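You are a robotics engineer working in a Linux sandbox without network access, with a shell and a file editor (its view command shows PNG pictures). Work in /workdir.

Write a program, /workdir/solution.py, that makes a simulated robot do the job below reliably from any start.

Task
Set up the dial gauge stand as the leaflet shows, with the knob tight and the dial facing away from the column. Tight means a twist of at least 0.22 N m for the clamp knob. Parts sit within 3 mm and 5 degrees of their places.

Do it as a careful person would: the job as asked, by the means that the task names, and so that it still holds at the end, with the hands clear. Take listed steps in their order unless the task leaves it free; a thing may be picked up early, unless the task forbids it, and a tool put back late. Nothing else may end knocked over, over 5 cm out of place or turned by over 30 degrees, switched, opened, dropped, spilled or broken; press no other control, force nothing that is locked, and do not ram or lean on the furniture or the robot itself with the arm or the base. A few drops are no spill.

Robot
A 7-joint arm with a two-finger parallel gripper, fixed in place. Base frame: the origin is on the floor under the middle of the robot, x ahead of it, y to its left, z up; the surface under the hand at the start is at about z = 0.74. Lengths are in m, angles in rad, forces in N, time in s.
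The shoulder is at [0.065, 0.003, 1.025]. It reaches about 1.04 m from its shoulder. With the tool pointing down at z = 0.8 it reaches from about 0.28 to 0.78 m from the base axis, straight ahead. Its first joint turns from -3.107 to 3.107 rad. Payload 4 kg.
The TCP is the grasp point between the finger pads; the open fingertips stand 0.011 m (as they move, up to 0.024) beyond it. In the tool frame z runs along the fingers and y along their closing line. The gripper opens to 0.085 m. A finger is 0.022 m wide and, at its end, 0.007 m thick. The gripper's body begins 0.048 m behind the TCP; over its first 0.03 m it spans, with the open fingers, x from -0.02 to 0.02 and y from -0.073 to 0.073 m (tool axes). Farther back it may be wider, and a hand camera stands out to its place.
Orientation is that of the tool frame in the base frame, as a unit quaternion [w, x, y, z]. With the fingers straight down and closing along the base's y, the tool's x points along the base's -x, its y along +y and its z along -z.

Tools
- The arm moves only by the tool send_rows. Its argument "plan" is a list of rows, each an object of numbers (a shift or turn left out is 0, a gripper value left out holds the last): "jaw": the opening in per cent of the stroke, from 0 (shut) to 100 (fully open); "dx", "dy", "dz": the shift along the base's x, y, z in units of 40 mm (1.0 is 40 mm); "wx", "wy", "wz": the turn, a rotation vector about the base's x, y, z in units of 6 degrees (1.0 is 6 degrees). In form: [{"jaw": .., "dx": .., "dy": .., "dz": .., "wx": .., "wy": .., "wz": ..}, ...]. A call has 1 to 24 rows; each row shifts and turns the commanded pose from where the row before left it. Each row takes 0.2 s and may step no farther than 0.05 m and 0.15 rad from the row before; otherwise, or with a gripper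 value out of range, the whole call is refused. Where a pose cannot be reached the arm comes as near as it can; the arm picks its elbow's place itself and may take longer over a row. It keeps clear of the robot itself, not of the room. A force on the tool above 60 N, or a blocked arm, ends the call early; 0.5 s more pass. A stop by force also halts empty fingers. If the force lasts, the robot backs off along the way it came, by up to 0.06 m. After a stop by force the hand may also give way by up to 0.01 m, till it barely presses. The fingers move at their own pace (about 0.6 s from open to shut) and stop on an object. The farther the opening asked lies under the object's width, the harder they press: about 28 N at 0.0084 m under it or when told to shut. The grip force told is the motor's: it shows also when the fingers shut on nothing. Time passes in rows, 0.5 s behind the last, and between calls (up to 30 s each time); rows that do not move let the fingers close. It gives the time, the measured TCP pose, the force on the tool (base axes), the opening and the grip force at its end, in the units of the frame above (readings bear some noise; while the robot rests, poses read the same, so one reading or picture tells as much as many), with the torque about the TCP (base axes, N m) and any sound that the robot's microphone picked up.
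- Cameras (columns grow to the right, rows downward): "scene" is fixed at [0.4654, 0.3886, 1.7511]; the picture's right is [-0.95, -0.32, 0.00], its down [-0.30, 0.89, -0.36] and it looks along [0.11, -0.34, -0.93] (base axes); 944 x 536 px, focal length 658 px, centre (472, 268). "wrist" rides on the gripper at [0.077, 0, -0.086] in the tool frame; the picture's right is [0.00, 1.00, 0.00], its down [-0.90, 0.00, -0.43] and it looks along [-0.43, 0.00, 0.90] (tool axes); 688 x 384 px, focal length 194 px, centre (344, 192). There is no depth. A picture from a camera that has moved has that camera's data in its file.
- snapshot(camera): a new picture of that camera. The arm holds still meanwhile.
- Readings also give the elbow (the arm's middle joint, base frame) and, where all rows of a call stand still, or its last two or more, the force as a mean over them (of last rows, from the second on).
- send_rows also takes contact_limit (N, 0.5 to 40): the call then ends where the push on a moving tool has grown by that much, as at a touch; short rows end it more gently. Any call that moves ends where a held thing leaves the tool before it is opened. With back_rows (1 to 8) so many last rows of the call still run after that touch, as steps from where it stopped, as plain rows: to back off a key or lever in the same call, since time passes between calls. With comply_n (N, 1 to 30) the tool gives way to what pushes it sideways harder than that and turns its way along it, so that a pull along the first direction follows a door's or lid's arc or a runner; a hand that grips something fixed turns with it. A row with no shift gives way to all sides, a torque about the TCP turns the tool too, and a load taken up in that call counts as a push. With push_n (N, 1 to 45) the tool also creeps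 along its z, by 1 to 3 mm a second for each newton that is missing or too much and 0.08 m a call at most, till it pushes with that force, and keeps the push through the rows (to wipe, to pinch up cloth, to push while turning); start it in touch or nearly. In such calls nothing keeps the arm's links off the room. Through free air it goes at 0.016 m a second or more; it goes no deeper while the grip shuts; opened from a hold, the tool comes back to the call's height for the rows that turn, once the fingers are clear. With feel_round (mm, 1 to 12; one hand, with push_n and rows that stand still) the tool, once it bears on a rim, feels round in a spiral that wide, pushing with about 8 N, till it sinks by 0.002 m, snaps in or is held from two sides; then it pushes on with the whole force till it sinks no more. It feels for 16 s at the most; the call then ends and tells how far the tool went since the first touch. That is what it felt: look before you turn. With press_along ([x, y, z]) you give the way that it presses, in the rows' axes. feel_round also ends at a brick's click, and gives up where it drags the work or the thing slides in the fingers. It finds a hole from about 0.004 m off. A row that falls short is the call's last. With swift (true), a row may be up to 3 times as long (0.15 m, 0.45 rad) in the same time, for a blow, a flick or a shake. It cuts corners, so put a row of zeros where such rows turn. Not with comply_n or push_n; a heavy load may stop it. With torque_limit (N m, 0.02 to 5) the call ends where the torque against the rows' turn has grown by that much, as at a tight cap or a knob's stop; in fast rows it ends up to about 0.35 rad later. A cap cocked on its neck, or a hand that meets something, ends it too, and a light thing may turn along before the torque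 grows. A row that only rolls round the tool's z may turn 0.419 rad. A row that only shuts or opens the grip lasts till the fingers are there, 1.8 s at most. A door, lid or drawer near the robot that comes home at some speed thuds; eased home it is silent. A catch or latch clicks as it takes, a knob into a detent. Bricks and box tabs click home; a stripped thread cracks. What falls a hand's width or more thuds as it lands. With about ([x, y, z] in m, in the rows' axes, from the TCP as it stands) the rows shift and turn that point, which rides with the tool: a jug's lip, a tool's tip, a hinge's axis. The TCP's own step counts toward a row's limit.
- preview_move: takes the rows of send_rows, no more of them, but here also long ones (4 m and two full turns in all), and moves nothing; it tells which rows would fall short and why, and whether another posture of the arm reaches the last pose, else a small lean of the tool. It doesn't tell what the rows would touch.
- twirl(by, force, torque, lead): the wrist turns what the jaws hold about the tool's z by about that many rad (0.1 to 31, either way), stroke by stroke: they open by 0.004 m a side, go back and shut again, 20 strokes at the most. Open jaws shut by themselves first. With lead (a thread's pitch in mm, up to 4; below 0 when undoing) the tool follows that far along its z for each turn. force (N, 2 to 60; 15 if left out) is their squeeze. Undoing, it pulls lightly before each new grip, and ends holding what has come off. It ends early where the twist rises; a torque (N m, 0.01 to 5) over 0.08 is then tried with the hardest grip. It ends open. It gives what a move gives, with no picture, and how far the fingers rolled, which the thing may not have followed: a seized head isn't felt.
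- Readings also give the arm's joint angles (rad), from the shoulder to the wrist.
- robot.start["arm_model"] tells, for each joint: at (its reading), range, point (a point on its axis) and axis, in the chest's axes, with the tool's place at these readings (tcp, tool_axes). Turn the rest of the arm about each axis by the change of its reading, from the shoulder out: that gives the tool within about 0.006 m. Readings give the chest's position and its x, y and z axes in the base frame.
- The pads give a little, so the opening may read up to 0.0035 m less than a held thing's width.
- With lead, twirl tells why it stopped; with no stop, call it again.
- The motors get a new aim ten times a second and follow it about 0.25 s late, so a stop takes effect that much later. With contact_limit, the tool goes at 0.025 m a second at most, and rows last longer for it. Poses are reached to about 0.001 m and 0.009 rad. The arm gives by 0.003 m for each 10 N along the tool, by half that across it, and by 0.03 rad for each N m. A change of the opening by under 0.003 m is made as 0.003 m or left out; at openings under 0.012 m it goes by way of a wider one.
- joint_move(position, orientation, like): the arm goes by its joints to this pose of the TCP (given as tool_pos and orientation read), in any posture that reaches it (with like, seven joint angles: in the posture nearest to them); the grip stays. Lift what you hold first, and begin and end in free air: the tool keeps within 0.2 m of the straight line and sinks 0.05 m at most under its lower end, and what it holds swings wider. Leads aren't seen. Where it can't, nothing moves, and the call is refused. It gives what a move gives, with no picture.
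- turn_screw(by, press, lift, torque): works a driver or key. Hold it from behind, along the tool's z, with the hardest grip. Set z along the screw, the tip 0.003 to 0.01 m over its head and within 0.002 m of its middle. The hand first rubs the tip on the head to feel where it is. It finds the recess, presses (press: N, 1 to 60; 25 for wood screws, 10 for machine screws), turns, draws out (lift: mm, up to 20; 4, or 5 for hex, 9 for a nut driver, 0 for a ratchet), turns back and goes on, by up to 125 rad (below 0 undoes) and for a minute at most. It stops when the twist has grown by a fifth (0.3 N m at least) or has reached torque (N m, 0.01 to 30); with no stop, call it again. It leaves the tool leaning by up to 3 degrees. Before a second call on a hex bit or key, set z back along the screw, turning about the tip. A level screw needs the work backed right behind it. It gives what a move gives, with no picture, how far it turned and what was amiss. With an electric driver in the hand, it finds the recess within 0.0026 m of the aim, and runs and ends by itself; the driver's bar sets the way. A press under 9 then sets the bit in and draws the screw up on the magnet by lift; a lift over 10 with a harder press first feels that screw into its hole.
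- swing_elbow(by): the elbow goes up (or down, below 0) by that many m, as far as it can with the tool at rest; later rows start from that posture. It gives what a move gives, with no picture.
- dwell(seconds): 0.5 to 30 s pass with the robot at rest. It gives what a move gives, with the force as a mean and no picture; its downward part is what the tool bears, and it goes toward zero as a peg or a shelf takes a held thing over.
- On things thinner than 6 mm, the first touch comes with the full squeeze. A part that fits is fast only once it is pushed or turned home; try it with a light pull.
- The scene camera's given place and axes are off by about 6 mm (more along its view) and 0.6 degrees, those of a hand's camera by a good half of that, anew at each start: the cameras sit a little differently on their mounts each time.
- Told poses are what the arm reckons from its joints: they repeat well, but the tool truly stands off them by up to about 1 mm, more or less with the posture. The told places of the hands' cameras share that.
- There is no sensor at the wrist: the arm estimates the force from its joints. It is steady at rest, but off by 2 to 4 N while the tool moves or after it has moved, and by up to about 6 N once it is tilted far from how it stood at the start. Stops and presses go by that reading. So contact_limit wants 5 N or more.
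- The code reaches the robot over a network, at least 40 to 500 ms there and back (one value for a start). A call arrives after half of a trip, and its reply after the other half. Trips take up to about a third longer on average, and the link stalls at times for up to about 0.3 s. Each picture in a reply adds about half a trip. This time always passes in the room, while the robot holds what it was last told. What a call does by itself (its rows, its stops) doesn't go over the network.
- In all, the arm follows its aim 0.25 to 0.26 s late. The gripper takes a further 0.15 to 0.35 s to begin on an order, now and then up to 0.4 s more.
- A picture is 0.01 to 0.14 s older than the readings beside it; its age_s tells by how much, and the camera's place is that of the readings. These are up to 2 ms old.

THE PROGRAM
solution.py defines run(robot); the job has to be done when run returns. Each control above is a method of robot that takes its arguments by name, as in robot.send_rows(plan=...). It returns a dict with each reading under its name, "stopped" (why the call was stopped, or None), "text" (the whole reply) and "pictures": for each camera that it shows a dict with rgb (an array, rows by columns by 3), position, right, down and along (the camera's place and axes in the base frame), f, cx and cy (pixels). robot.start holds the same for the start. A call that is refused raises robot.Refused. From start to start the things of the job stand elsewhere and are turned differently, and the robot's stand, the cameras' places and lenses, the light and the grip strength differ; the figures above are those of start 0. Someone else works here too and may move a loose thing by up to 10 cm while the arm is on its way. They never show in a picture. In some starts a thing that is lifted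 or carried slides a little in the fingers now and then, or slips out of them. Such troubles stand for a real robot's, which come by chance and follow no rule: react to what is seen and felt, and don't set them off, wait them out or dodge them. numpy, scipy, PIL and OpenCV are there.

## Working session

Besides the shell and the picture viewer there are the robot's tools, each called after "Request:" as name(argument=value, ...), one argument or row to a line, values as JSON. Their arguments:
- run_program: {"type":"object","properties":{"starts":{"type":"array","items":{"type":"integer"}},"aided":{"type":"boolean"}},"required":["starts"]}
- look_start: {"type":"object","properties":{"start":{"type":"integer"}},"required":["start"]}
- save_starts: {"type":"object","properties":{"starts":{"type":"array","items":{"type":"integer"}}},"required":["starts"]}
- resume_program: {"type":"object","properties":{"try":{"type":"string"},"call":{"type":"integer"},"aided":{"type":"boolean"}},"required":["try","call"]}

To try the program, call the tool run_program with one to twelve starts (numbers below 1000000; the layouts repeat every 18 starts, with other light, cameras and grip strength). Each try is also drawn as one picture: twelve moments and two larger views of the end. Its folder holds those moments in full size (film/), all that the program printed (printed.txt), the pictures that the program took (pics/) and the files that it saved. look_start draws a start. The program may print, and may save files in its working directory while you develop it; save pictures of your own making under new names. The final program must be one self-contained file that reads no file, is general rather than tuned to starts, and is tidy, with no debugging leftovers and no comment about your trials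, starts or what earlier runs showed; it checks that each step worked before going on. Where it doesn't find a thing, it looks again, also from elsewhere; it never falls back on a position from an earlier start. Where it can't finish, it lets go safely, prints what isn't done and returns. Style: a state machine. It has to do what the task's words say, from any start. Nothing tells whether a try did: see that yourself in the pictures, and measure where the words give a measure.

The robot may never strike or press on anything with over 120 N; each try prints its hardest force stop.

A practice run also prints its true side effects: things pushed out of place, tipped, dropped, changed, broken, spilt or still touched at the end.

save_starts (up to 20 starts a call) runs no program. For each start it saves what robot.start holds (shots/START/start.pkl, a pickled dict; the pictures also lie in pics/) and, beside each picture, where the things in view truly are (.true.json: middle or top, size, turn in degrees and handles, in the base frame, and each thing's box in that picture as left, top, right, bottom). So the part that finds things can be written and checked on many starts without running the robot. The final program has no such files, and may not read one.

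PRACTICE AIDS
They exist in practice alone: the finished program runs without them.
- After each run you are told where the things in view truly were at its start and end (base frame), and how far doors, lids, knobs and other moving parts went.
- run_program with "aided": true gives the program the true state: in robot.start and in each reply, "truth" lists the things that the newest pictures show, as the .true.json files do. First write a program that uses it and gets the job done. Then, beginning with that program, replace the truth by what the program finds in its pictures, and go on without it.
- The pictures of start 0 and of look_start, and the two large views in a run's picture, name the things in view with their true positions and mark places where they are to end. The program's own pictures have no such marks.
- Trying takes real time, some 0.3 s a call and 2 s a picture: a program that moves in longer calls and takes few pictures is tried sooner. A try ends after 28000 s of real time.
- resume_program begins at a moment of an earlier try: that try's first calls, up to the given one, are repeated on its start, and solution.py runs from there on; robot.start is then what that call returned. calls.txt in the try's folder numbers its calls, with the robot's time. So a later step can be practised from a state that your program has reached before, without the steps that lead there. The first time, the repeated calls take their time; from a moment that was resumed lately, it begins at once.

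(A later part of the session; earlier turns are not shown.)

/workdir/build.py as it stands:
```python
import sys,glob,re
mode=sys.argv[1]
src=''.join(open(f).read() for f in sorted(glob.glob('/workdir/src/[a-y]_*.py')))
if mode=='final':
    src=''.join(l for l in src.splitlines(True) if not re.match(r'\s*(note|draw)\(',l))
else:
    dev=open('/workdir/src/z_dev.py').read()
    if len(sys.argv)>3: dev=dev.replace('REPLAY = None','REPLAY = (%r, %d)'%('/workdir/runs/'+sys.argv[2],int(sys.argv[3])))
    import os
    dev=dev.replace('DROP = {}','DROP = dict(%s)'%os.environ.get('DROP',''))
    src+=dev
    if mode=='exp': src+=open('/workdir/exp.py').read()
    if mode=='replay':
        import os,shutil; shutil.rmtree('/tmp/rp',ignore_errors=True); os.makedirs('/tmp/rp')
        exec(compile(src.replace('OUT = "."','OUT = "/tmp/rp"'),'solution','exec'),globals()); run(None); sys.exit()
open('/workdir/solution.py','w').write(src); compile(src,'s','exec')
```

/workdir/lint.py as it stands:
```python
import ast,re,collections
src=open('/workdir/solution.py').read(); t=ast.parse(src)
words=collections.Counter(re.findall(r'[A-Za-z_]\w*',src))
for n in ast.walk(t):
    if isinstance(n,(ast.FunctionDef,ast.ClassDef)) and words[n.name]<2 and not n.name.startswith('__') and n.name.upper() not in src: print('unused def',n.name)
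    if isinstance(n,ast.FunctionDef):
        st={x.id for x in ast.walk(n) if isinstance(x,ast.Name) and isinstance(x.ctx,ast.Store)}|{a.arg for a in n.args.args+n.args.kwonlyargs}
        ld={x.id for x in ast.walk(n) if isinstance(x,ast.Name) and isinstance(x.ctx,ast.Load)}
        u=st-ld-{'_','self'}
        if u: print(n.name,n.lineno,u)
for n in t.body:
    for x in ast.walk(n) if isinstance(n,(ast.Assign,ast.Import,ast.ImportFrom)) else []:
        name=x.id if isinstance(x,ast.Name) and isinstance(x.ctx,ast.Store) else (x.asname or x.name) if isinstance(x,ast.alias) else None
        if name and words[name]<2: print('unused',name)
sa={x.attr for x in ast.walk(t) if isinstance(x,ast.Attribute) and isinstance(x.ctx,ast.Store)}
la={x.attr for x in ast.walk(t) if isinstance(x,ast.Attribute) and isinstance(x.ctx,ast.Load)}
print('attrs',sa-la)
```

Request:
run_program(
  starts=[240,242,243,244,245,246,247,248,249,251,252,253],
)

```text
start 240: the program ran to its end; ended at 844 s after 313 calls; force stops 0; side effects: none; picture: runs/040_start240/film.png
truly, at the start (base frame, m): grooved anvil middle [0.537, 0.144, 0.747], turned 96.0 degrees; setting cylinder middle [0.744, 0.304, 0.75], turned -155.0 degrees; height sleeve middle [0.508, 0.063, 0.766], turned 90.0 degrees; gauge bracket middle [0.723, 0.502, 0.751], turned -39.0 degrees; flanged bush middle [0.695, -0.108, 0.796], turned -117.0 degrees; dial gauge middle [0.782, 0.007, 0.75], turned -38.0 degrees; clamp knob middle [0.557, 0.253, 0.751], turned -47.0 degrees
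truly, at the end (base frame, m): grooved anvil middle [0.653, 0.141, 0.787], turned 81.0 degrees; setting cylinder middle [0.652, 0.141, 0.804], turned 173.0 degrees; height sleeve middle [0.713, 0.14, 0.806], turned -118.0 degrees; gauge bracket middle [0.694, 0.14, 0.843], turned -90.0 degrees; flanged bush middle [0.653, 0.141, 0.848], turned -105.0 degrees; dial gauge middle [0.653, 0.141, 0.873], turned -90.0 degrees; clamp knob middle [0.713, 0.14, 0.865], turned 166.0 degrees; granite stand base middle [0.685, 0.14, 0.8], turned -90.0 degrees; gauge stand leaflet middle [0.945, 0.151, 0.873], turned -90.0 degrees; gauge rest middle [0.682, -0.135, 0.767], turned -117.0 degrees
Setback with the height sleeve: it is not in the fingers.
Setback with the height sleeve: it is not in the fingers.
Setback with the height sleeve: it is not in the fingers.
The stand is set up.

start 242: the program ran to its end; ended at 685 s after 226 calls; force stops 0; side effects: none; picture: runs/040_start242/film.png
truly, at the start (base frame, m): grooved anvil middle [0.692, 0.215, 0.747], turned 15.0 degrees; setting cylinder middle [0.818, 0.067, 0.75], turned -164.0 degrees; height sleeve middle [0.545, 0.126, 0.766], turned 113.0 degrees; gauge bracket middle [0.444, 0.267, 0.751], turned -73.0 degrees; flanged bush middle [0.626, -0.156, 0.796], turned -105.0 degrees; dial gauge middle [0.746, -0.146, 0.75], turned 10.0 degrees; clamp knob middle [0.554, -0.074, 0.751], turned 91.0 degrees; granite stand base middle [0.685, 0.04, 0.8], turned -90.0 degrees
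truly, at the end (base frame, m): grooved anvil middle [0.653, 0.04, 0.787], turned 0.0 degrees; setting cylinder middle [0.653, 0.041, 0.804], turned -144.0 degrees; height sleeve middle [0.713, 0.04, 0.806], turned 98.0 degrees; gauge bracket middle [0.694, 0.04, 0.843], turned -90.0 degrees; flanged bush middle [0.653, 0.041, 0.848], turned -90.0 degrees; dial gauge middle [0.653, 0.041, 0.873], turned -90.0 degrees; clamp knob middle [0.713, 0.04, 0.865], turned -11.0 degrees; granite stand base middle [0.685, 0.04, 0.8], turned -90.0 degrees; gauge rest middle [0.618, -0.185, 0.767], turned -105.0 degrees; gauge stand leaflet middle [0.961, 0.054, 0.873], turned -89.0 degrees
The stand is set up.

start 243: the program ran to its end; ended at 728 s after 245 calls; force stops 0; side effects: none; picture: runs/040_start243/film.png
truly, at the start (base frame, m): grooved anvil middle [0.652, 0.226, 0.747], turned 113.0 degrees; setting cylinder middle [0.609, 0.299, 0.75], turned -87.0 degrees; height sleeve middle [0.529, 0.298, 0.766], turned -89.0 degrees; gauge bracket middle [0.496, 0.129, 0.751], turned 97.0 degrees; flanged bush middle [0.789, -0.142, 0.796], turned -120.0 degrees; dial gauge middle [0.562, -0.234, 0.75], turned -42.0 degrees; clamp knob middle [0.467, 0.0, 0.751], turned -143.0 degrees; gauge rest middle [0.775, -0.168, 0.767], turned -120.0 degrees; granite stand base middle [0.685, 0.04, 0.8], turned -90.0 degrees
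truly, at the end (base frame, m): grooved anvil middle [0.653, 0.04, 0.787], turned 101.0 degrees; setting cylinder middle [0.654, 0.04, 0.804], turned -120.0 degrees; height sleeve middle [0.713, 0.041, 0.806], turned -120.0 degrees; gauge bracket middle [0.694, 0.04, 0.843], turned -89.0 degrees; flanged bush middle [0.653, 0.04, 0.848], turned -104.0 degrees; dial gauge middle [0.653, 0.04, 0.873], turned -89.0 degrees; clamp knob middle [0.713, 0.04, 0.865], turned -72.0 degrees; granite stand base middle [0.685, 0.04, 0.8], turned -90.0 degrees; gauge rest middle [0.775, -0.168, 0.767], turned -120.0 degrees; gauge stand leaflet middle [0.95, -0.089, 0.873], turned -89.0 degrees
Setback with the clamp knob: it is not in the fingers.
Setback with the clamp knob: it is not in the fingers.
The stand is set up.

start 244: the program ran to its end; ended at 553 s after 203 calls; force stops 0; side effects: none; picture: runs/040_start244/film.png
truly, at the start (base frame, m): grooved anvil middle [0.524, -0.059, 0.747], turned -137.0 degrees; setting cylinder middle [0.806, 0.226, 0.75], turned 53.0 degrees; height sleeve middle [0.531, 0.068, 0.766], turned 44.0 degrees; gauge bracket middle [0.644, 0.272, 0.751], turned -41.0 degrees; flanged bush middle [0.749, -0.204, 0.796], turned -83.0 degrees; dial gauge middle [0.556, -0.202, 0.75], turned 124.0 degrees; clamp knob middle [0.657, -0.265, 0.751], turned -86.0 degrees; granite stand base middle [0.685, -0.01, 0.8], turned -90.0 degrees
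truly, at the end (base frame, m): grooved anvil middle [0.653, -0.01, 0.787], turned -137.0 degrees; setting cylinder middle [0.653, -0.01, 0.804], turned 38.0 degrees; height sleeve middle [0.713, -0.01, 0.806], turned 33.0 degrees; gauge bracket middle [0.694, -0.01, 0.843], turned -90.0 degrees; flanged bush middle [0.653, -0.01, 0.848], turned -70.0 degrees; dial gauge middle [0.653, -0.011, 0.873], turned -90.0 degrees; clamp knob middle [0.713, -0.01, 0.865], turned -175.0 degrees; granite stand base middle [0.685, -0.01, 0.8], turned -90.0 degrees; gauge stand leaflet middle [0.923, -0.04, 0.873], turned -98.0 degrees; gauge rest middle [0.753, -0.234, 0.767], turned -83.0 degrees
The stand is set up.

start 245: the program ran to its end; ended at 765 s after 253 calls; force stops 0; side effects: none; picture: runs/040_start245/film.png
truly, at the start (base frame, m): grooved anvil middle [0.505, -0.031, 0.747], turned 54.0 degrees; setting cylinder middle [0.492, 0.227, 0.75], turned -21.0 degrees; height sleeve middle [0.564, 0.206, 0.766], turned 45.0 degrees; gauge bracket middle [0.833, 0.285, 0.751], turned 151.0 degrees; flanged bush middle [0.607, -0.183, 0.796], turned -89.0 degrees; dial gauge middle [0.742, -0.101, 0.75], turned 117.0 degrees; clamp knob middle [0.413, -0.074, 0.751], turned 0.0 degrees
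truly, at the end (base frame, m): grooved anvil middle [0.653, 0.04, 0.787], turned 55.0 degrees; setting cylinder middle [0.653, 0.04, 0.804], turned -51.0 degrees; height sleeve middle [0.713, 0.04, 0.806], turned 0.0 degrees; gauge bracket middle [0.694, 0.04, 0.843], turned -90.0 degrees; flanged bush middle [0.653, 0.04, 0.848], turned -75.0 degrees; dial gauge middle [0.653, 0.04, 0.873], turned -90.0 degrees; clamp knob middle [0.713, 0.04, 0.865], turned -97.0 degrees; granite stand base middle [0.685, 0.04, 0.8], turned -90.0 degrees; gauge rest middle [0.607, -0.213, 0.767], turned -89.0 degrees; gauge stand leaflet middle [0.929, -0.075, 0.873], turned -91.0 degrees
Setback with the height sleeve: it is not in the fingers.
The stand is set up.

start 246: the program ran to its end; ended at 641 s after 224 calls; force stops 0; side effects: none; picture: runs/040_start246/film.png
truly, at the start (base frame, m): grooved anvil middle [0.487, 0.177, 0.747], turned 150.0 degrees; setting cylinder middle [0.57, 0.113, 0.75], turned -111.0 degrees; height sleeve middle [0.776, -0.122, 0.766], turned 5.0 degrees; gauge bracket middle [0.663, 0.186, 0.751], turned -94.0 degrees; flanged bush middle [0.683, -0.109, 0.796], turned -115.0 degrees; dial gauge middle [0.754, -0.302, 0.75], turned -72.0 degrees; clamp knob middle [0.551, -0.095, 0.751], turned 125.0 degrees
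truly, at the end (base frame, m): grooved anvil middle [0.653, 0.04, 0.787], turned 120.0 degrees; setting cylinder middle [0.653, 0.041, 0.804], turned -125.0 degrees; height sleeve middle [0.713, 0.04, 0.806], turned 19.0 degrees; gauge bracket middle [0.694, 0.04, 0.843], turned -90.0 degrees; flanged bush middle [0.653, 0.041, 0.848], turned -102.0 degrees; dial gauge middle [0.653, 0.041, 0.873], turned -90.0 degrees; clamp knob middle [0.713, 0.04, 0.865], turned 25.0 degrees; granite stand base middle [0.685, 0.04, 0.8], turned -90.0 degrees; gauge rest middle [0.67, -0.137, 0.767], turned -115.0 degrees; gauge stand leaflet middle [0.934, 0.092, 0.873], turned -94.0 degrees
The stand is set up.

start 247: the program ran to its end; ended at 593 s after 202 calls; force stops 0; side effects: none; picture: runs/040_start247/film.png
truly, at the start (base frame, m): grooved anvil middle [0.582, 0.154, 0.747], turned 73.0 degrees; setting cylinder middle [0.695, 0.112, 0.75], turned 37.0 degrees; height sleeve middle [0.48, -0.044, 0.766], turned 167.0 degrees; gauge bracket middle [0.691, 0.261, 0.751], turned -71.0 degrees; flanged bush middle [0.727, -0.205, 0.796], turned -89.0 degrees; dial gauge middle [0.541, -0.21, 0.75], turned 126.0 degrees; clamp knob middle [0.546, 0.002, 0.751], turned 81.0 degrees; granite stand base middle [0.685, -0.01, 0.8], turned -90.0 degrees
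truly, at the end (base frame, m): grooved anvil middle [0.653, -0.01, 0.787], turned 57.0 degrees; setting cylinder middle [0.654, -0.01, 0.804], turned 22.0 degrees; height sleeve middle [0.713, -0.01, 0.806], turned 167.0 degrees; gauge bracket middle [0.694, -0.01, 0.843], turned -90.0 degrees; flanged bush middle [0.653, -0.01, 0.848], turned -75.0 degrees; dial gauge middle [0.653, -0.01, 0.873], turned -90.0 degrees; clamp knob middle [0.713, -0.01, 0.865], turned -73.0 degrees; granite stand base middle [0.685, -0.01, 0.8], turned -90.0 degrees; gauge stand leaflet middle [0.931, 0.034, 0.873], turned -91.0 degrees; gauge rest middle [0.728, -0.235, 0.767], turned -89.0 degrees
The stand is set up.

start 248: the program ran to its end; ended at 704 s after 234 calls; force stops 0; side effects: none; picture: runs/040_start248/film.png
truly, at the start (base frame, m): grooved anvil middle [0.489, 0.42, 0.747], turned 164.0 degrees; setting cylinder middle [0.694, 0.481, 0.75], turned -96.0 degrees; height sleeve middle [0.663, 0.313, 0.766], turned -43.0 degrees; gauge bracket middle [0.785, 0.457, 0.751], turned 131.0 degrees; flanged bush middle [0.667, -0.106, 0.796], turned -76.0 degrees; dial gauge middle [0.568, 0.105, 0.75], turned 127.0 degrees; clamp knob middle [0.693, -0.048, 0.751], turned -179.0 degrees; granite stand base middle [0.685, 0.14, 0.8], turned -90.0 degrees; gauge rest middle [0.674, -0.135, 0.767], turned -76.0 degrees
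truly, at the end (base frame, m): grooved anvil middle [0.653, 0.14, 0.787], turned 124.0 degrees; setting cylinder middle [0.653, 0.14, 0.804], turned -154.0 degrees; height sleeve middle [0.713, 0.14, 0.806], turned -73.0 degrees; gauge bracket middle [0.694, 0.14, 0.843], turned -90.0 degrees; flanged bush middle [0.653, 0.14, 0.848], turned -60.0 degrees; dial gauge middle [0.653, 0.14, 0.873], turned -90.0 degrees; clamp knob middle [0.713, 0.14, 0.865], turned 41.0 degrees; granite stand base middle [0.685, 0.14, 0.8], turned -90.0 degrees; gauge stand leaflet middle [0.924, 0.102, 0.873], turned -79.0 degrees; gauge rest middle [0.674, -0.135, 0.767], turned -76.0 degrees
The stand is set up.

start 249: the program ran to its end; ended at 828 s after 238 calls; force stops 0; side effects: none; picture: runs/040_start249/film.png
truly, at the start (base frame, m): grooved anvil middle [0.775, 0.134, 0.747], turned 13.0 degrees; setting cylinder middle [0.655, -0.03, 0.75], turned 121.0 degrees; height sleeve middle [0.595, -0.015, 0.766], turned 166.0 degrees; gauge bracket middle [0.61, 0.173, 0.751], turned -157.0 degrees; flanged bush middle [0.756, -0.393, 0.796], turned -121.0 degrees; dial gauge middle [0.582, -0.343, 0.75], turned 139.0 degrees; clamp knob middle [0.438, -0.119, 0.751], turned 124.0 degrees
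truly, at the end (base frame, m): grooved anvil middle [0.653, -0.159, 0.787], turned -2.0 degrees; setting cylinder middle [0.654, -0.16, 0.804], turned 121.0 degrees; height sleeve middle [0.713, -0.16, 0.806], turned 165.0 degrees; gauge bracket middle [0.694, -0.159, 0.843], turned -91.0 degrees; flanged bush middle [0.653, -0.158, 0.848], turned -93.0 degrees; dial gauge middle [0.653, -0.158, 0.873], turned -91.0 degrees; clamp knob middle [0.713, -0.16, 0.865], turned -99.0 degrees; granite stand base middle [0.685, -0.16, 0.8], turned -90.0 degrees; gauge stand leaflet middle [0.924, -0.173, 0.873], turned -87.0 degrees; gauge rest middle [0.741, -0.419, 0.767], turned -121.0 degrees
The stand is set up.

start 251: the program ran to its end; ended at 687 s after 222 calls; force stops 0; side effects: none; picture: runs/040_start251/film.png
truly, at the start (base frame, m): grooved anvil middle [0.658, 0.28, 0.747], turned 104.0 degrees; setting cylinder middle [0.467, 0.386, 0.75], turned -129.0 degrees; height sleeve middle [0.541, 0.26, 0.766], turned -59.0 degrees; gauge bracket middle [0.779, 0.442, 0.751], turned -19.0 degrees; flanged bush middle [0.733, -0.084, 0.796], turned -77.0 degrees; dial gauge middle [0.599, 0.002, 0.75], turned 19.0 degrees; clamp knob middle [0.684, -0.017, 0.751], turned -106.0 degrees
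truly, at the end (base frame, m): grooved anvil middle [0.653, 0.14, 0.787], turned 74.0 degrees; setting cylinder middle [0.654, 0.14, 0.804], turned -174.0 degrees; height sleeve middle [0.713, 0.14, 0.806], turned -89.0 degrees; gauge bracket middle [0.694, 0.14, 0.843], turned -89.0 degrees; flanged bush middle [0.653, 0.14, 0.848], turned -74.0 degrees; dial gauge middle [0.653, 0.14, 0.873], turned -90.0 degrees; clamp knob middle [0.713, 0.14, 0.865], turned 139.0 degrees; granite stand base middle [0.685, 0.14, 0.8], turned -90.0 degrees; gauge stand leaflet middle [0.934, 0.086, 0.873], turned -99.0 degrees; gauge rest middle [0.74, -0.114, 0.767], turned -77.0 degrees
Setback with the dial gauge: it is not in the fingers.
The stand is set up.

start 252: the program ran to its end; ended at 548 s after 201 calls; force stops 0; side effects: none; picture: runs/040_start252/film.png
truly, at the start (base frame, m): grooved anvil middle [0.456, 0.227, 0.747], turned -89.0 degrees; setting cylinder middle [0.659, 0.384, 0.75], turned 163.0 degrees; height sleeve middle [0.599, -0.047, 0.766], turned -42.0 degrees; gauge bracket middle [0.666, 0.253, 0.751], turned 171.0 degrees; flanged bush middle [0.663, -0.118, 0.796], turned -59.0 degrees; dial gauge middle [0.793, -0.063, 0.75], turned 180.0 degrees; clamp knob middle [0.503, -0.031, 0.751], turned 143.0 degrees; gauge rest middle [0.679, -0.144, 0.767], turned -59.0 degrees
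truly, at the end (base frame, m): grooved anvil middle [0.653, 0.09, 0.787], turned -119.0 degrees; setting cylinder middle [0.653, 0.091, 0.804], turned 134.0 degrees; height sleeve middle [0.713, 0.09, 0.806], turned -42.0 degrees; gauge bracket middle [0.694, 0.091, 0.843], turned -90.0 degrees; flanged bush middle [0.653, 0.091, 0.848], turned -45.0 degrees; dial gauge middle [0.653, 0.091, 0.873], turned -90.0 degrees; clamp knob middle [0.713, 0.09, 0.865], turned 21.0 degrees; granite stand base middle [0.685, 0.09, 0.8], turned -90.0 degrees; gauge rest middle [0.679, -0.144, 0.767], turned -59.0 degrees; gauge stand leaflet middle [0.962, 0.106, 0.873], turned -91.0 degrees
The stand is set up.

start 253: the program ran to its end; ended at 645 s after 205 calls; force stops 0; side effects: none; picture: runs/040_start253/film.png
truly, at the start (base frame, m): grooved anvil middle [0.588, -0.075, 0.747], turned -8.0 degrees; setting cylinder middle [0.533, 0.081, 0.75], turned -95.0 degrees; height sleeve middle [0.628, 0.214, 0.766], turned 84.0 degrees; gauge bracket middle [0.691, 0.269, 0.751], turned 12.0 degrees; flanged bush middle [0.741, -0.157, 0.796], turned -86.0 degrees; dial gauge middle [0.622, -0.164, 0.75], turned -72.0 degrees; clamp knob middle [0.67, -0.098, 0.751], turned -89.0 degrees; granite stand base middle [0.685, 0.04, 0.8], turned -90.0 degrees; gauge rest middle [0.743, -0.187, 0.767], turned -86.0 degrees
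truly, at the end (base frame, m): grooved anvil middle [0.653, 0.04, 0.787], turned 7.0 degrees; setting cylinder middle [0.654, 0.04, 0.804], turned -110.0 degrees; height sleeve middle [0.713, 0.04, 0.806], turned 68.0 degrees; gauge bracket middle [0.694, 0.04, 0.843], turned -90.0 degrees; flanged bush middle [0.653, 0.04, 0.848], turned -74.0 degrees; dial gauge middle [0.653, 0.04, 0.873], turned -89.0 degrees; clamp knob middle [0.713, 0.04, 0.865], turned 155.0 degrees; granite stand base middle [0.685, 0.04, 0.8], turned -90.0 degrees; gauge stand leaflet middle [0.919, 0.154, 0.873], turned -79.0 degrees; gauge rest middle [0.743, -0.187, 0.767], turned -86.0 degrees
The stand is set up.
```

```bash
cd /workdir && for s in 240 243; do grep -E "STATE (PUSH|PARK)|SETBACK|grasped|plan |left the tool" runs/040_start$s/log.txt | awk '$1>=70 && $1<200' | cut -c1-190; echo; done; grep -h " print " runs/040*/log.txt | cut -c1-100; grep -h -A0 "seated" runs/040*/log.txt | awk '{print $3}' | sort -n | awk 'NR<=3||NR>80' | tr '\n' ' '
```

```text
75 plan fit 0.03301 P[0.5078 0.0636 0.7878|x [0.97 0.26 0.  ] z [ 0.  0. -1.]] P[0.7134 0.1411 0.8278|x [1. 0. 0.] z [ 0.  0. -1.]]
84 grasped 0.7213 0.0317 [-0.37 -1.25  0.45] [ 0.08  0.24 -0.06]
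86   . send_rows 3x[ 0.  0. 50.]  [0.508 0.0635 0.8637] F [0 -0.4 -0.8] w 0 14.9 t 177 stopped in row 3: the held thing left the tool; the commanded pose is now the measured one
86 SETBACK it is not in the fingers
93 plan fit 0.03136 P[0.5077 0.0712 0.7878|x [0.97 0.26 0.  ] z [ 0.  0. -1.]] P[0.7134 0.1411 0.8278|x [1. 0. 0.] z [ 0.  0. -1.]]
101 grasped 0.7642 0.0317 [ 0.18 -0.93  0.75] [0.23 0.03 0.05]
103   . send_rows 3x[ 0.  0. 50.]  [0.5082 0.0717 0.8631] F [0.2 0.4 -0.9] w 0 15.1 t 217.3 stopped in row 3: the held thing left the tool; the commanded pose is now the measured one
103 SETBACK it is not in the fingers
110 plan fit 0.0313 P[0.5078 0.0715 0.7878|x [0.97 0.26 0.  ] z [ 0.  0. -1.]] P[0.7134 0.1411 0.8278|x [1. 0. 0.] z [ 0.  0. -1.]]
118 grasped 0.7912 0.0314 [ 0.01 -0.89  0.55] [ 0.24 -0.08  0.18]
121   . joint_move   [0.6173 0.1012 0.8947] F [-1.1 0.5 0.8] w 0 17.2 t 259.6 the held thing left the tool; the commanded pose is now the measured one
121 SETBACK it is not in the fingers
133 plan park 1.758 P[0.5415 0.1243 0.7672|x [ 0.65 -0.27  0.71] z [ 0.65 -0.27 -0.71]] P[0.5543 -0.0302 0.7872|x [-0.35  0.61 -0.71] z [ 0.35 -0.61 -0.71]]
145 grasped 0.7761 0.032 [ 0.46 -1.03 -0.26] [-0.15  0.   -0.23]
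153 STATE PARK height sleeve
163 plan fit 0.02637 P[0.5523 -0.0255 0.7878|x [1. 0. 0.] z [ 0.  0. -1.]] P[0.7132 0.1413 0.8278|x [1. 0. 0.] z [ 0.  0. -1.]]
171 grasped 0.6963 0.032 [-0.52 -0.68  0.76] [0.   0.   0.11]
184 plan fit 2.079 P[0.7081 0.4842 0.7703|x [0.57 0.72 0.38] z [ 0.24  0.3  -0.92]] P[0.6698 0.1412 0.8623|x [ 0.92 -0.    0.38] z [ 0.38 -0.   -0.92]]
194 grasped 0.6158 0.036 [-0.02 -0.41  0.38] [ 0.22 -0.   -0.41]

74 plan fit 0.01044 P[0.5277 0.2979 0.7876|x [0.87 0.5  0.  ] z [ 0.  0. -1.]] P[0.7123 0.0400 0.8276|x [1. 0. 0.] z [ 0.  0. -1.]]
84 grasped 0.7565 0.0315 [-0.12  0.41  1.02] [-0.25  0.05  0.09]
97 plan fit 3.817 P[0.4964 0.1296 0.7673|x [ 0.79  0.1  -0.61] z [-0.6  -0.08 -0.79]] P[0.6914 0.0400 0.8593|x [-0.79 -0.   -0.61] z [ 0.61  0.   -0.79]]
107 grasped 0.4616 0.0359 [-0.74  1.55  0.79] [0.03 0.09 1.12]
123 plan fit 0.4568 P[0.4654 -0.0002 0.7696|x [1. 0. 0.] z [ 0.  0. -1.]] P[0.7129 0.0400 0.8836|x [ 1. -0.  0.] z [ 0.  0. -1.]]
134 grasped 0.7926 0.0355 [-0.08  0.16  0.55] [-0.11  0.23 -0.23]
135   . send_rows 4x[ 0.  0. 25.]  [0.4658 0.0003 0.7947] F [-0.1 0.9 -1] w 0 23 t 308.7 stopped in row 4: the held thing left the tool; the commanded pose is now the measured one
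135 SETBACK it is not in the fingers
143 plan fit 0.4511 P[0.4661 -0.0006 0.7696|x [1. 0. 0.] z [ 0.  0. -1.]] P[0.7129 0.0400 0.8836|x [ 1. -0.  0.] z [ 0.  0. -1.]]
151 grasped 0.7642 0.0352 [-0.48  0.08  0.46] [ 0.11 -0.11 -0.23]
153   . send_rows 3x[ 0.  0. 70.]  [0.4657 0.0005 0.8649] F [-0.4 1.3 0.1] w 0 23.2 t 353.7 stopped in row 3: the held thing left the tool; the commanded pose is now the measured one
153 SETBACK it is not in the fingers
160 plan fit 0.4496 P[0.4664 -0.0100 0.7696|x [1. 0. 0.] z [ 0.  0. -1.]] P[0.7129 0.0400 0.8836|x [ 1. -0.  0.] z [ 0.  0. -1.]]
168 grasped 0.7706 0.0352 [-0.29  0.2   0.55] [0.11 0.   0.  ]
195 plan fit 1.042 P[0.7841 -0.1418 0.8256|x [ 0.93 -0.25  0.26] z [ 0.25 -0.07 -0.97]] P[0.6472 0.0400 0.8816|x [0.97 0.   0.26] z [ 0.26  0.   -0.97]]

298 print 0.9316 [ 1.21  0.29 -3.44] [ 7.99 -0.64  0.12]
300 print 0.9271 [ 0.26 -0.15 -0.02] [ 0.11 -0.04  0.  ]
214 print 0.9678 [-0.08  0.39 -0.17] [ 0.14  0.23 -0.14]
232 print 0.9589 [-0.12 -0.24  0.51] [0.12 0.35 0.  ]
191 print 0.9256 [ 1.63 -0.56 -0.17] [ 3.4  -0.09  0.01]
241 print 0.8826 [ 0.23 -1.38  0.35] [-0.08  0.    0.  ]
212 print 0.9568 [ 0.97 -0.56  0.31] [ 0.24  0.23 -0.  ]
190 print 0.9579 [ 1.23 -1.2  -0.35] [-0.02  0.24  0.13]
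221 print 0.9608 [ 0.25 -0.74 -0.29] [-0.02  0.11 -0.03]
225 print 0.9453 [-0.28  1.16 -0.21] [ 0.14 -0.13  0.01]
209 print 0.9775 [-0.08 -1.17  0.05] [ 0.14 -0.09 -0.02]
191 print 0.9821 [0.26 0.12 0.09] [-0.23 -0.44 -0.43]
193 print 0.917 [ 1.16  0.52 -0.12] [0.06 0.   0.  ]
-2.706 -2.344 -1.61                                                0.0001297 0.0003428 0.0007989 0.001397 0.001737 0.00257 0.01246 0.02648 0.05775 0.08549 0.09865 0.1007 0.101 0.114 0.1244 0.1919 0.1984 0.1994 0.2001 0.2002 0.2006 0.2007 0.2013 0.2013 0.2014 0.2022 0.2041 0.2084 0.2135 0.2309 0.2322 0.2754 0.5087 0.5997 1.157 1.176e-05 1.4 1.845 1.901 2.206 
```

```bash
cd /workdir && python build.py final && python lint.py; awk 'length>120' solution.py | head; wc solution.py; grep -n "open(\|pickle\|imwrite\|\.save(\|truth\|import " solution.py
```

```text
edges 534 {'step', 'eye'}
attrs set()
 1726 11042 91714 solution.py
7:import functools
8:import itertools
9:from collections import Counter, namedtuple
10:from enum import Enum
12:import cv2
13:import numpy as np
14:from scipy.spatial.transform import Rotation
```

```bash
cd /workdir && sed -n 1,420p solution.py
```

```text
"""Set up the dial gauge stand as its leaflet shows.

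The hand camera finds every part by colour and shape and then fits a model of the part to the
edges in the picture. A state machine takes the parts in the leaflet's order: find, plan, pick,
carry, align, seat, check. Lengths are in m, angles in rad, forces in N.
"""
import functools
import itertools
from collections import Counter, namedtuple
from enum import Enum

import cv2
import numpy as np
from scipy.spatial.transform import Rotation

# ---------------------------------------------------------------------------- geometry

X, Y, Z = np.eye(3)
FLAT = X + Y
TOOL_DOWN = np.diag([1.0, -1.0, -1.0])


def turn(vector):
    return cv2.Rodrigues(np.asarray(vector, float))[0]


def turn_vector(matrix):
    return Rotation.from_matrix(matrix).as_rotvec()


def wrap(angle):
    return (angle + np.pi) % (2 * np.pi) - np.pi


def norm(vectors):
    return np.linalg.norm(vectors, axis=-1)


def ramp(values, low, high):
    return np.clip((values - low) / (high - low), 0, 1)


def span(reach, step):
    """Values from -reach to reach."""
    return np.arange(-round(reach / step), round(reach / step) + 1) * step


def grid(*axes):
    return np.stack(np.meshgrid(*axes, indexing="ij"), -1).reshape(-1, len(axes))


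class Pose:
    """A place p and an orientation R."""

    def __init__(self, p=(0, 0, 0), R=np.eye(3)):
        self.p, self.R = np.array(p, float), np.array(R, float)

    def __mul__(self, other):
        return Pose(self.p + self.R @ other.p, self.R @ other.R)

    def __call__(self, points):
        return np.asarray(points) @ self.R.T + self.p

    def local(self, points):
        return (np.asarray(points) - self.p) @ self.R

    def inverse(self):
        return Pose(-self.p @ self.R, self.R.T)

    def shifted(self, by):
        return Pose(self.p + by, self.R)

    def turned(self, vector, about):
        spin = turn(vector)
        return Pose(about + spin @ (self.p - about), spin @ self.R)

    def nudged(self, step, frame):
        """Shifted by step[:3] and turned by step[3:], in the axes and about the origin of frame."""
        return self.turned(frame.R @ step[3:], frame.p).shifted(frame.R @ step[:3])


def tilt(pose, upright=1):
    return np.arccos(np.clip(upright * pose.R[2, 2], -1, 1))


def hand_axes(yaw, lean=0.0):
    """The tool pointing down with its camera toward yaw, then leant so that it points that way."""
    return turn(yaw * Z) @ turn(-lean * Y) @ TOOL_DOWN


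def circle(centre, radius, step):
    """Points on a level circle and their tangents."""
    angles = np.linspace(0, 2 * np.pi, max(12, int(2 * np.pi * radius / step)), endpoint=False)
    out = np.c_[np.cos(angles), np.sin(angles), 0 * angles]
    return centre + radius * out, np.cross(Z, out)


def segment(a, b, step):
    """Points on a straight line and their tangents."""
    count = max(2, int(norm(b - a) / step))
    share = (np.arange(count)[:, None] + 0.5) / count
    return a + share * (b - a), np.tile((b - a) / norm(b - a), (count, 1))


class Solid:
    """A box, or a cylinder about its z, with a tone that names its colour."""

    def __init__(self, pose, half, is_round, tone=None):
        self.pose, self.half, self.is_round, self.tone = pose, np.array(half), is_round, tone
        self.top = pose.p[2] + half[2]          # where it stands upright

    def placed(self, pose):
        return Solid(pose * self.pose, self.half, self.is_round, self.tone)

    def distance(self, points):
        local = np.abs(self.pose.local(points))
        if self.is_round:
            over = np.stack([norm(local[..., :2]), local[..., 2]], -1) - self.half[1:]
        else:
            over = local - self.half
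        return norm(np.maximum(over, 0)) + np.minimum(over.max(-1), 0)

    def met(self, eye, points, grown=-3e-4):
        """At what share of the way from eye to each point the solid is met, infinite where it is missed."""
        start, half = self.pose.local(eye), self.half + grown
        way = self.pose.local(points) - start + 1e-12
        a, b = (-half - start) / way, (half - start) / way
        enter, leave = np.minimum(a, b).max(-1), np.maximum(a, b).min(-1)
        if self.is_round:
            square = (way[..., :2] ** 2).sum(-1)
            middle = -way[..., :2] @ start[:2] / square
            reach = np.sqrt(np.maximum(middle ** 2 - (start[:2] @ start[:2] - half[0] ** 2) / square, 0))
            enter, leave = np.maximum(enter, middle - reach), np.minimum(leave, middle + reach)
        return np.where((enter < leave) & (leave > 0), enter, np.inf)

    def hides(self, eye, points, grown=-3e-4):
        return self.met(eye, points, grown) < 1

    def edges(self, eye, step):
        """The solid's edges and, for a cylinder, the two flanks that eye sees as its outline."""
        radius, height = self.half[0], self.half[2] * Z
        if self.is_round:
            start = self.pose.local(eye)
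            spread = np.arccos(min(1, radius / (norm(start[:2]) + 1e-9)))
            flanks = [turn((np.arctan2(start[1], start[0]) + side * spread) * Z) @ X * radius
                      for side in (-1, 1)]
            curves = [circle(-height, radius, step), circle(height, radius, step)]
            curves += [segment(flank - height, flank + height, step) for flank in flanks]
        else:
            curves = [segment(np.roll([-1, u, v], k) * self.half, np.roll([1, u, v], k) * self.half, step)
                      for k in range(3) for u in (-1, 1) for v in (-1, 1)]
        return [(self.pose(points), tangents @ self.pose.R.T) for points, tangents in curves]

    def skin(self, step):
        """Points all over the surface."""
        axes = [np.linspace(-h, h, int(2 * h / step) + 2) for h in self.half]
        if self.is_round:
            rims = [circle(z * Z, self.half[0], step)[0] for z in axes[2]]
            return self.pose(np.vstack(rims + [np.outer(axes[2][[0, -1]], Z)]))
        points = grid(*axes)
        return self.pose(points[(np.abs(points) > self.half - 1e-9).any(1)])


def block(xs, ys, zs, tone=None):
    ends = np.sort([xs, ys, zs], axis=1) / 1000
    return Solid(Pose(ends.mean(1)), (ends[:, 1] - ends[:, 0]) / 2, False, tone)


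def post(radius, zs, tone=None, x=0):
    return Solid(Pose(np.array([x, 0, np.mean(zs)]) / 1000),
                 np.array([radius, radius, (zs[1] - zs[0]) / 2]) / 1000, True, tone)


def rod(radius, xs, z, tone=None):
    return Solid(Pose(np.array([np.mean(xs), 0, z]) / 1000, turn(np.pi / 2 * Y)),
                 np.array([radius, radius, (xs[1] - xs[0]) / 2]) / 1000, True, tone)


def link(half_width, a, b):
    """A finger's link between the joints a and b, which are given as (y, z)."""
    a, b = np.r_[0, a] / 1000, np.r_[0, b] / 1000
    return Solid(Pose((a + b) / 2, turn(np.arctan2((b - a)[2], (b - a)[1]) * X)),
                 [half_width / 1000, norm(b - a) / 2 + 0.006, 0.0065], False)


def clearance(points, solids):
    """For each set of points (the last axis but one), the least distance to the solids."""
    least = np.full(points.shape[:-2], 1.0)
    low, high = points.reshape(-1, 3).min(0), points.reshape(-1, 3).max(0)
    for solid in solids:
        if norm(solid.pose.p - np.clip(solid.pose.p, low, high)) < norm(solid.half) + 0.04:
            least = np.minimum(least, solid.distance(points).min(-1))
    return least


# ---------------------------------------------------------------------------- the things

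class Thing:
    """A model: solids, and circles (x, z, radius, tone) on their faces, both given in mm.

    The origin lies under the thing as it rests the right way up. period is the turn about the
    vertical after which it looks the same, 0 for a round thing.
    """

    def __init__(self, name, solids, circles=(), period=0.0):
        self.name, self.solids, self.period = name, solids, period
        self.circles = [(np.array([x, 0, z]) / 1000, r / 1000, tone) for x, z, r, tone in circles]
        self.skin = np.vstack([solid.skin(0.008) for solid in solids])
        self.middle = solids[0].pose.p
        self.restings = [Pose()]

    def placed(self, pose):
        return [solid.placed(pose) for solid in self.solids]

    def add(self, other, pose):
        self.solids += other.placed(pose)
        self.skin = np.vstack([self.skin, pose(other.skin)])
        if pose.R[2, 2] > 0.9:
            self.circles += [(pose(centre), radius, tone) for centre, radius, tone in other.circles]

    def shows_yaw(self, pose):
        return bool(self.period) or abs(pose.R[2, 2]) < 0.9

    def edges(self, eye, step):
        """The points on edges that the thing itself does not hide from eye, and their tangents."""
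        curves = [curve for solid in self.solids for curve in solid.edges(eye, step)]
        curves += [circle(centre, radius, step) for centre, radius, _ in self.circles]
        points, tangents = (np.vstack(each) for each in zip(*curves))
        seen = ~np.any([solid.hides(eye, points) for solid in self.solids], 0)
        return points[seen], tangents[seen]


class Part(Thing):
    """A thing to be fitted. Figures are in mm and degrees.

    seat is its place (x, z) on its host, and entry how far above that it first engages. The fingers
    take it at one of the holds (x, z, width), with their tips one of the depths beyond that.
    tumbles are the turns into the other ways it can lie, and a reversible part fits either way up.
    """

    def __init__(self, name, solids, circles=(), period=0.0, *, host, seat, entry, holds, depths, tumbles,
                 reversible=False, axes=np.eye(3)):
        super().__init__(name, solids, circles, period)
        self.host, self.seat = host, Pose(np.array([seat[0], 0, seat[1]]) / 1000, axes)
        self.entry, self.depths = entry / 1000, np.array(depths) / 1000
        self.holds = [np.array([x, 0, z]) / 1000 for x, z, _ in holds]
        self.widths = [width / 1000 for _, _, width in holds]
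        self.aliases = [Pose()] + [Pose().turned(np.pi * X, self.middle)] * reversible
        self.restings += [self.tumbled(tumble) for tumble in tumbles]

    def tumbled(self, degrees):
        pose = Pose().turned(np.radians(degrees), self.middle)
        return pose.shifted(-pose(self.skin)[:, 2].min() * Z)

    def lies_alike(self, pose, other):
        return norm(pose(self.middle) - other(self.middle)) < 0.004 and abs(pose.R[:, 2] @ other.R[:, 2]) > 0.99

    def lies_flat(self, pose):
        """Whether the pose is one of the ways in which it rests on a level top, or as on its seat."""
        ups = [(resting * alias).R[2] for resting in self.restings + [self.seat] for alias in self.aliases]
        return min(norm(pose.R[2] - up) if self.period else abs(tilt(pose) - np.arccos(up[2])) for up in ups) < 0.04


FULL = 2 * np.pi
STUB_X, COLUMN_X, PIN_X = -32, 28, 54

BASE = Thing("granite base", [
    block((-69.7, 69.7), (-75, 75), (3, 39.6), "granite"), post(5, (39.6, 47.2), "steel", STUB_X),
    post(10, (39.6, 112.2), "steel", COLUMN_X), post(4, (112.2, 120.3), "steel", COLUMN_X),
    post(4, (39.6, 107.2), "steel", PIN_X)], period=FULL)
REST = Thing("gauge rest", [block((-50, 50), (-22, 22), (0, 54), "white")], period=np.pi)
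LEAFLET = Thing("leaflet", [Solid(Pose([0.0491, 0, 0.1322], turn(0.349 * Y)), [0.001, 0.21, 0.141],
                                  False, "paper")], period=FULL)
ANVIL = Part("grooved anvil", [post(22, (0, 13.1), "steel")], [(0, 0, 5.3, "hole")],
             host=BASE, seat=(STUB_X, 40), entry=8, holds=[(0, 7, 44)], depths=(4.5, 3, 1.5, 0, -1.5),
             tumbles=[90 * Y, 180 * Y])
CYLINDER = Part("setting cylinder", [post(12.5, (0, 19.6), "steel")],
                host=BASE, seat=(STUB_X, 54), entry=0, holds=[(0, 10, 25), (0, 13, 25)], depths=(6.5, 4, 2, 0),
                tumbles=[90 * Y], reversible=True)
SLEEVE = Part("height sleeve", [post(16, (0, 51.8), "steel")], [(0, z, 10.4, "hole") for z in (0, 51.8)],
              host=BASE, seat=(COLUMN_X, 40), entry=73, holds=[(0, 36, 32), (0, 26, 32)], depths=(12, 8, 4),
              tumbles=[90 * Y], reversible=True)
BRACKET = Part("gauge bracket", [block((-76, 38), (-18, 18), (0, 21.6), "blue")],
               [(x, z, r, "hole") for x, r in ((0, 10.3), (26, 4.2), (-60, 7.1)) for z in (0, 21.6)], FULL,
               host=BASE, seat=(COLUMN_X, 92), entry=21, holds=[(x, 11, 36) for x in (-8, -20, 8, -35, -50)],
               depths=(7.5, 5, 2.5), tumbles=[90 * X], reversible=True)
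KNOB = Part("clamp knob", [post(17.3, (9, 21.8), "black"), post(11.5, (0, 9), "black")], [(0, 0, 3.6, "hole")],
            host=BASE, seat=(COLUMN_X, 114), entry=7, holds=[(0, 15.5, 36)], depths=(9, 6, 3, 0, -1.5, -3),
            tumbles=[57 * Y, 90 * Y, 180 * Y])
BUSH = Part("flanged bush", [post(11, (20, 27.8), "brass"), post(7, (0, 20), "brass")], [(0, 27.8, 4.5, "hole")],
            host=BRACKET, seat=(-60, 2), entry=20, holds=[(0, 24, 22), (0, 7, 14)], depths=(6, 4, 2, 0.5, -1),
            tumbles=[78.7 * Y, 180 * Y])
GAUGE = Part("dial gauge", [
    post(26.7, (0, 15), "steel"), post(27.6, (15, 19.7), "black"), rod(4, (20, 55.5), 9.5, "rod"),
    rod(1.5, (55.5, 80), 9.5, "rod"), rod(4, (-37, -20), 9.5, "rod"), rod(6, (20, 32), 9.5, "rod")],
    [(0, 19.7, 25.4, "white")], FULL,
    host=BRACKET, seat=(-50.5, 62), entry=48, holds=[(0, 10, 55.4)], depths=(7, 5, 3, 1),
    tumbles=[180 * X], axes=np.array([-Z, -Y, -X]).T)
STEM = Thing("the gauge's stem and cap", GAUGE.solids[2:])
PARTS = [ANVIL, CYLINDER, SLEEVE, BRACKET, KNOB, BUSH, GAUGE]


def fingertip(opening):
    """How far the fingertips stand beyond the TCP: they swing forward as they shut."""
    return 0.011 + np.sqrt(0.05715 ** 2 - (opening / 2 - 0.005) ** 2) - 0.0431


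def gripper(opening):
    """The fingers, their links and the palm as solids in the tool frame."""
    gap, tip = 500 * opening, 1000 * fingertip(opening)
    solids = [block((-19, 19), (-24, 24), (-80, -49))]
    for side in (-1, 1):
        inner, outer = np.array([side * (gap + 7.5), tip - 44.5]), np.array([side * (gap + 25.5), tip - 51])
        crank = np.array([side * 62, -87 + 1.7 * (tip - 11)])
        solids += [block((-11.2, 11.2), (side * gap, side * (gap + 7.5)), (tip - 38, tip)),
                   block((-8, 8), (side * (gap + 7), side * (gap + 13)), (tip - 38, tip - 12)),
                   link(19.5, inner, [side * 13, -77.5]), link(8, inner, outer), link(14, outer, crank)]
    return solids


CAMERA_ON_TOOL = np.array([0.077, 0, -0.086])
HAND_BODY = [post(43, (-200, -80)), post(50, (-360, -200)), block((62, 105), (-17, 17), (-123, -77)),
             block((0, 99), (-48, 48), (-166, -127)), block((-61, -30), (-26, 26), (-136, -80))]
HAND_BODY_SKIN = np.vstack([solid.skin(0.02) for solid in HAND_BODY])


@functools.cache
def hand_skin(opening):
    """Points all over the hand, in the tool frame."""
    return np.vstack([solid.skin(0.012) for solid in gripper(opening)] + [HAND_BODY_SKIN])


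# ---------------------------------------------------------------------------- vision

class View:
    """A picture of the hand camera. mount is the camera's error on its mount, shared by all views."""

    def __init__(self, picture, mount, tool, opening):
        axes = np.array([picture["right"], picture["down"], picture["along"]], float).T
        self.told = Pose(picture["position"], Rotation.from_matrix(axes).as_matrix())
        self.focal, self.centre = picture["f"], np.array([picture["cx"], picture["cy"]]) - 0.5
        self.mount, self.tool = mount, tool
        rgb = np.asarray(picture["rgb"], np.float32)
        self.size = np.array(rgb.shape[1::-1])
        self.image = cv2.GaussianBlur(rgb * (140 / max(np.median(rgb), 1)), (0, 0), 0.6)
        self.fingers = [solid.placed(tool) for solid in gripper(opening)]
        self.free = ~self.covered(self.fingers + [HAND_BODY[0].placed(tool)], 3)
        self.tones = {name: np.rint(255 * fit).astype(np.uint8) for name, fit in self.find_tones().items()}

    @property
    def camera(self):
        return self.told * Pose(self.mount[:3], turn(self.mount[3:]))

    def tone(self, name):
        return self.tones[name] / np.float32(255)

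    def pixels(self, points, camera=None):
        local = (camera or self.camera).local(points)
        return self.centre + self.focal * local[..., :2] / np.maximum(local[..., 2:], 0.004)

    def sample(self, image, pixels, order=cv2.INTER_LINEAR):
        """The image at these pixels, 0 outside."""
        flat = np.clip(pixels, -9, 9999).astype(np.float32).reshape(-1, 2)
        rows = np.resize(flat, (len(flat) // 1024 + 1, 1024, 2))
        values = cv2.remap(image, rows[..., 0], rows[..., 1], order).reshape(-1, *image.shape[2:])
        return values[:len(flat)].reshape(pixels.shape[:-1] + image.shape[2:])

    def covered(self, solids, margin):
        """The pixels that these solids cover."""
        mask = np.zeros(self.size[::-1], np.uint8)
        camera = self.camera
        for solid in solids:
            points = solid.skin(0.008 if solid.is_round else 0.03)
            points = points[camera.local(points)[:, 2] > 0.015]
            if len(points) > 2:
                cv2.fillConvexPoly(mask, cv2.convexHull(np.rint(self.pixels(points)).astype(np.int32)), 1)
        return cv2.dilate(mask, np.ones((2 * margin + 1,) * 2, np.uint8)) > 0

    def find_tones(self):
        """For each tone, how well each pixel fits it, judged against the green bench around it."""
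        log = np.log(cv2.GaussianBlur(self.image, (0, 0), 0.6) + 8)
        red, green, blue = log.transpose(2, 0, 1)
        colour = np.dstack([log.mean(2), green - (red + blue) / 2, blue - red])
        calm = cv2.GaussianBlur(colour, (0, 0), 2)
        neutral = np.median(calm[..., 1][~self.free])
        green = max(np.percentile(calm[..., 1][self.free], 75) - neutral, 0.04)
        greenest = self.free & (calm[..., 1] > neutral + 0.45 * green)
        usual = np.median(calm[greenest], 0) if greenest.any() else np.array([5, neutral + green, 0])
        bench = (greenest & (np.abs(calm[..., 2] - usual[2]) < 0.12)).astype(np.float32)[..., None]

        def around(image):
            small = cv2.resize(image, None, fx=1 / 8, fy=1 / 8, interpolation=cv2.INTER_AREA)
            return cv2.resize(cv2.GaussianBlur(small, (0, 0), 3), tuple(self.size.tolist()))

        local = (around(calm * bench) + 0.01 * usual) / (around(bench)[..., None] + 0.01)
        light, greener, bluer = (colour - local).astype(np.float32).transpose(2, 0, 1)
        is_blue, is_brass = ramp(bluer, 0.17, 0.3), ramp(-bluer, 0.15, 0.25)
        plain = (1 - is_blue) * (1 - is_brass)
        grey = ramp(-greener / np.maximum(local[..., 1] - neutral, 0.04), 0.3, 0.62).astype(np.float32)
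        bench = plain * (1 - grey) * ramp(light, -1.1, -0.8) * ramp(-light, -0.3, -0.18)
        return {"bench": bench, "blue": is_blue, "brass": is_brass, "hole": ramp(-light, 0.1, 0.4),
                "black": plain * (1 - bench) * ramp(-light, 0.15, 0.45),
                "granite": plain * (1 - bench) * ramp(-light, -0.25, 0.0),
                "steel": plain * (1 - bench) * ramp(light, -0.5, -0.25),
                "white": plain * (1 - bench) * ramp(light, 0.0, 0.2),
                "rod": np.maximum(1 - bench, ramp(np.abs(light), 0.1, 0.25)), "paper": 1 - bench}

    def seen_edges(self, thing, pose, blockers, step):
        """The thing's edge points (in its own frame) and tangents that this view can show."""
        eye = self.camera.p
        points, tangents = thing.edges(pose.local(eye), step)
        placed = pose(points)
        pixels = self.pixels(placed)
        seen = ((pixels > 6) & (pixels < self.size - 7)).all(1) & (self.camera.local(placed)[:, 2] > 0.02)
        for solid in self.fingers + list(blockers):
            seen &= ~solid.hides(eye, placed, 0.0006)
        along = self.pixels(pose(points + 1e-4 * tangents)) - pixels
        seen &= norm(along) * norm(placed - eye) > 0.3e-4 * self.focal
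        return points[seen], tangents[seen]
```

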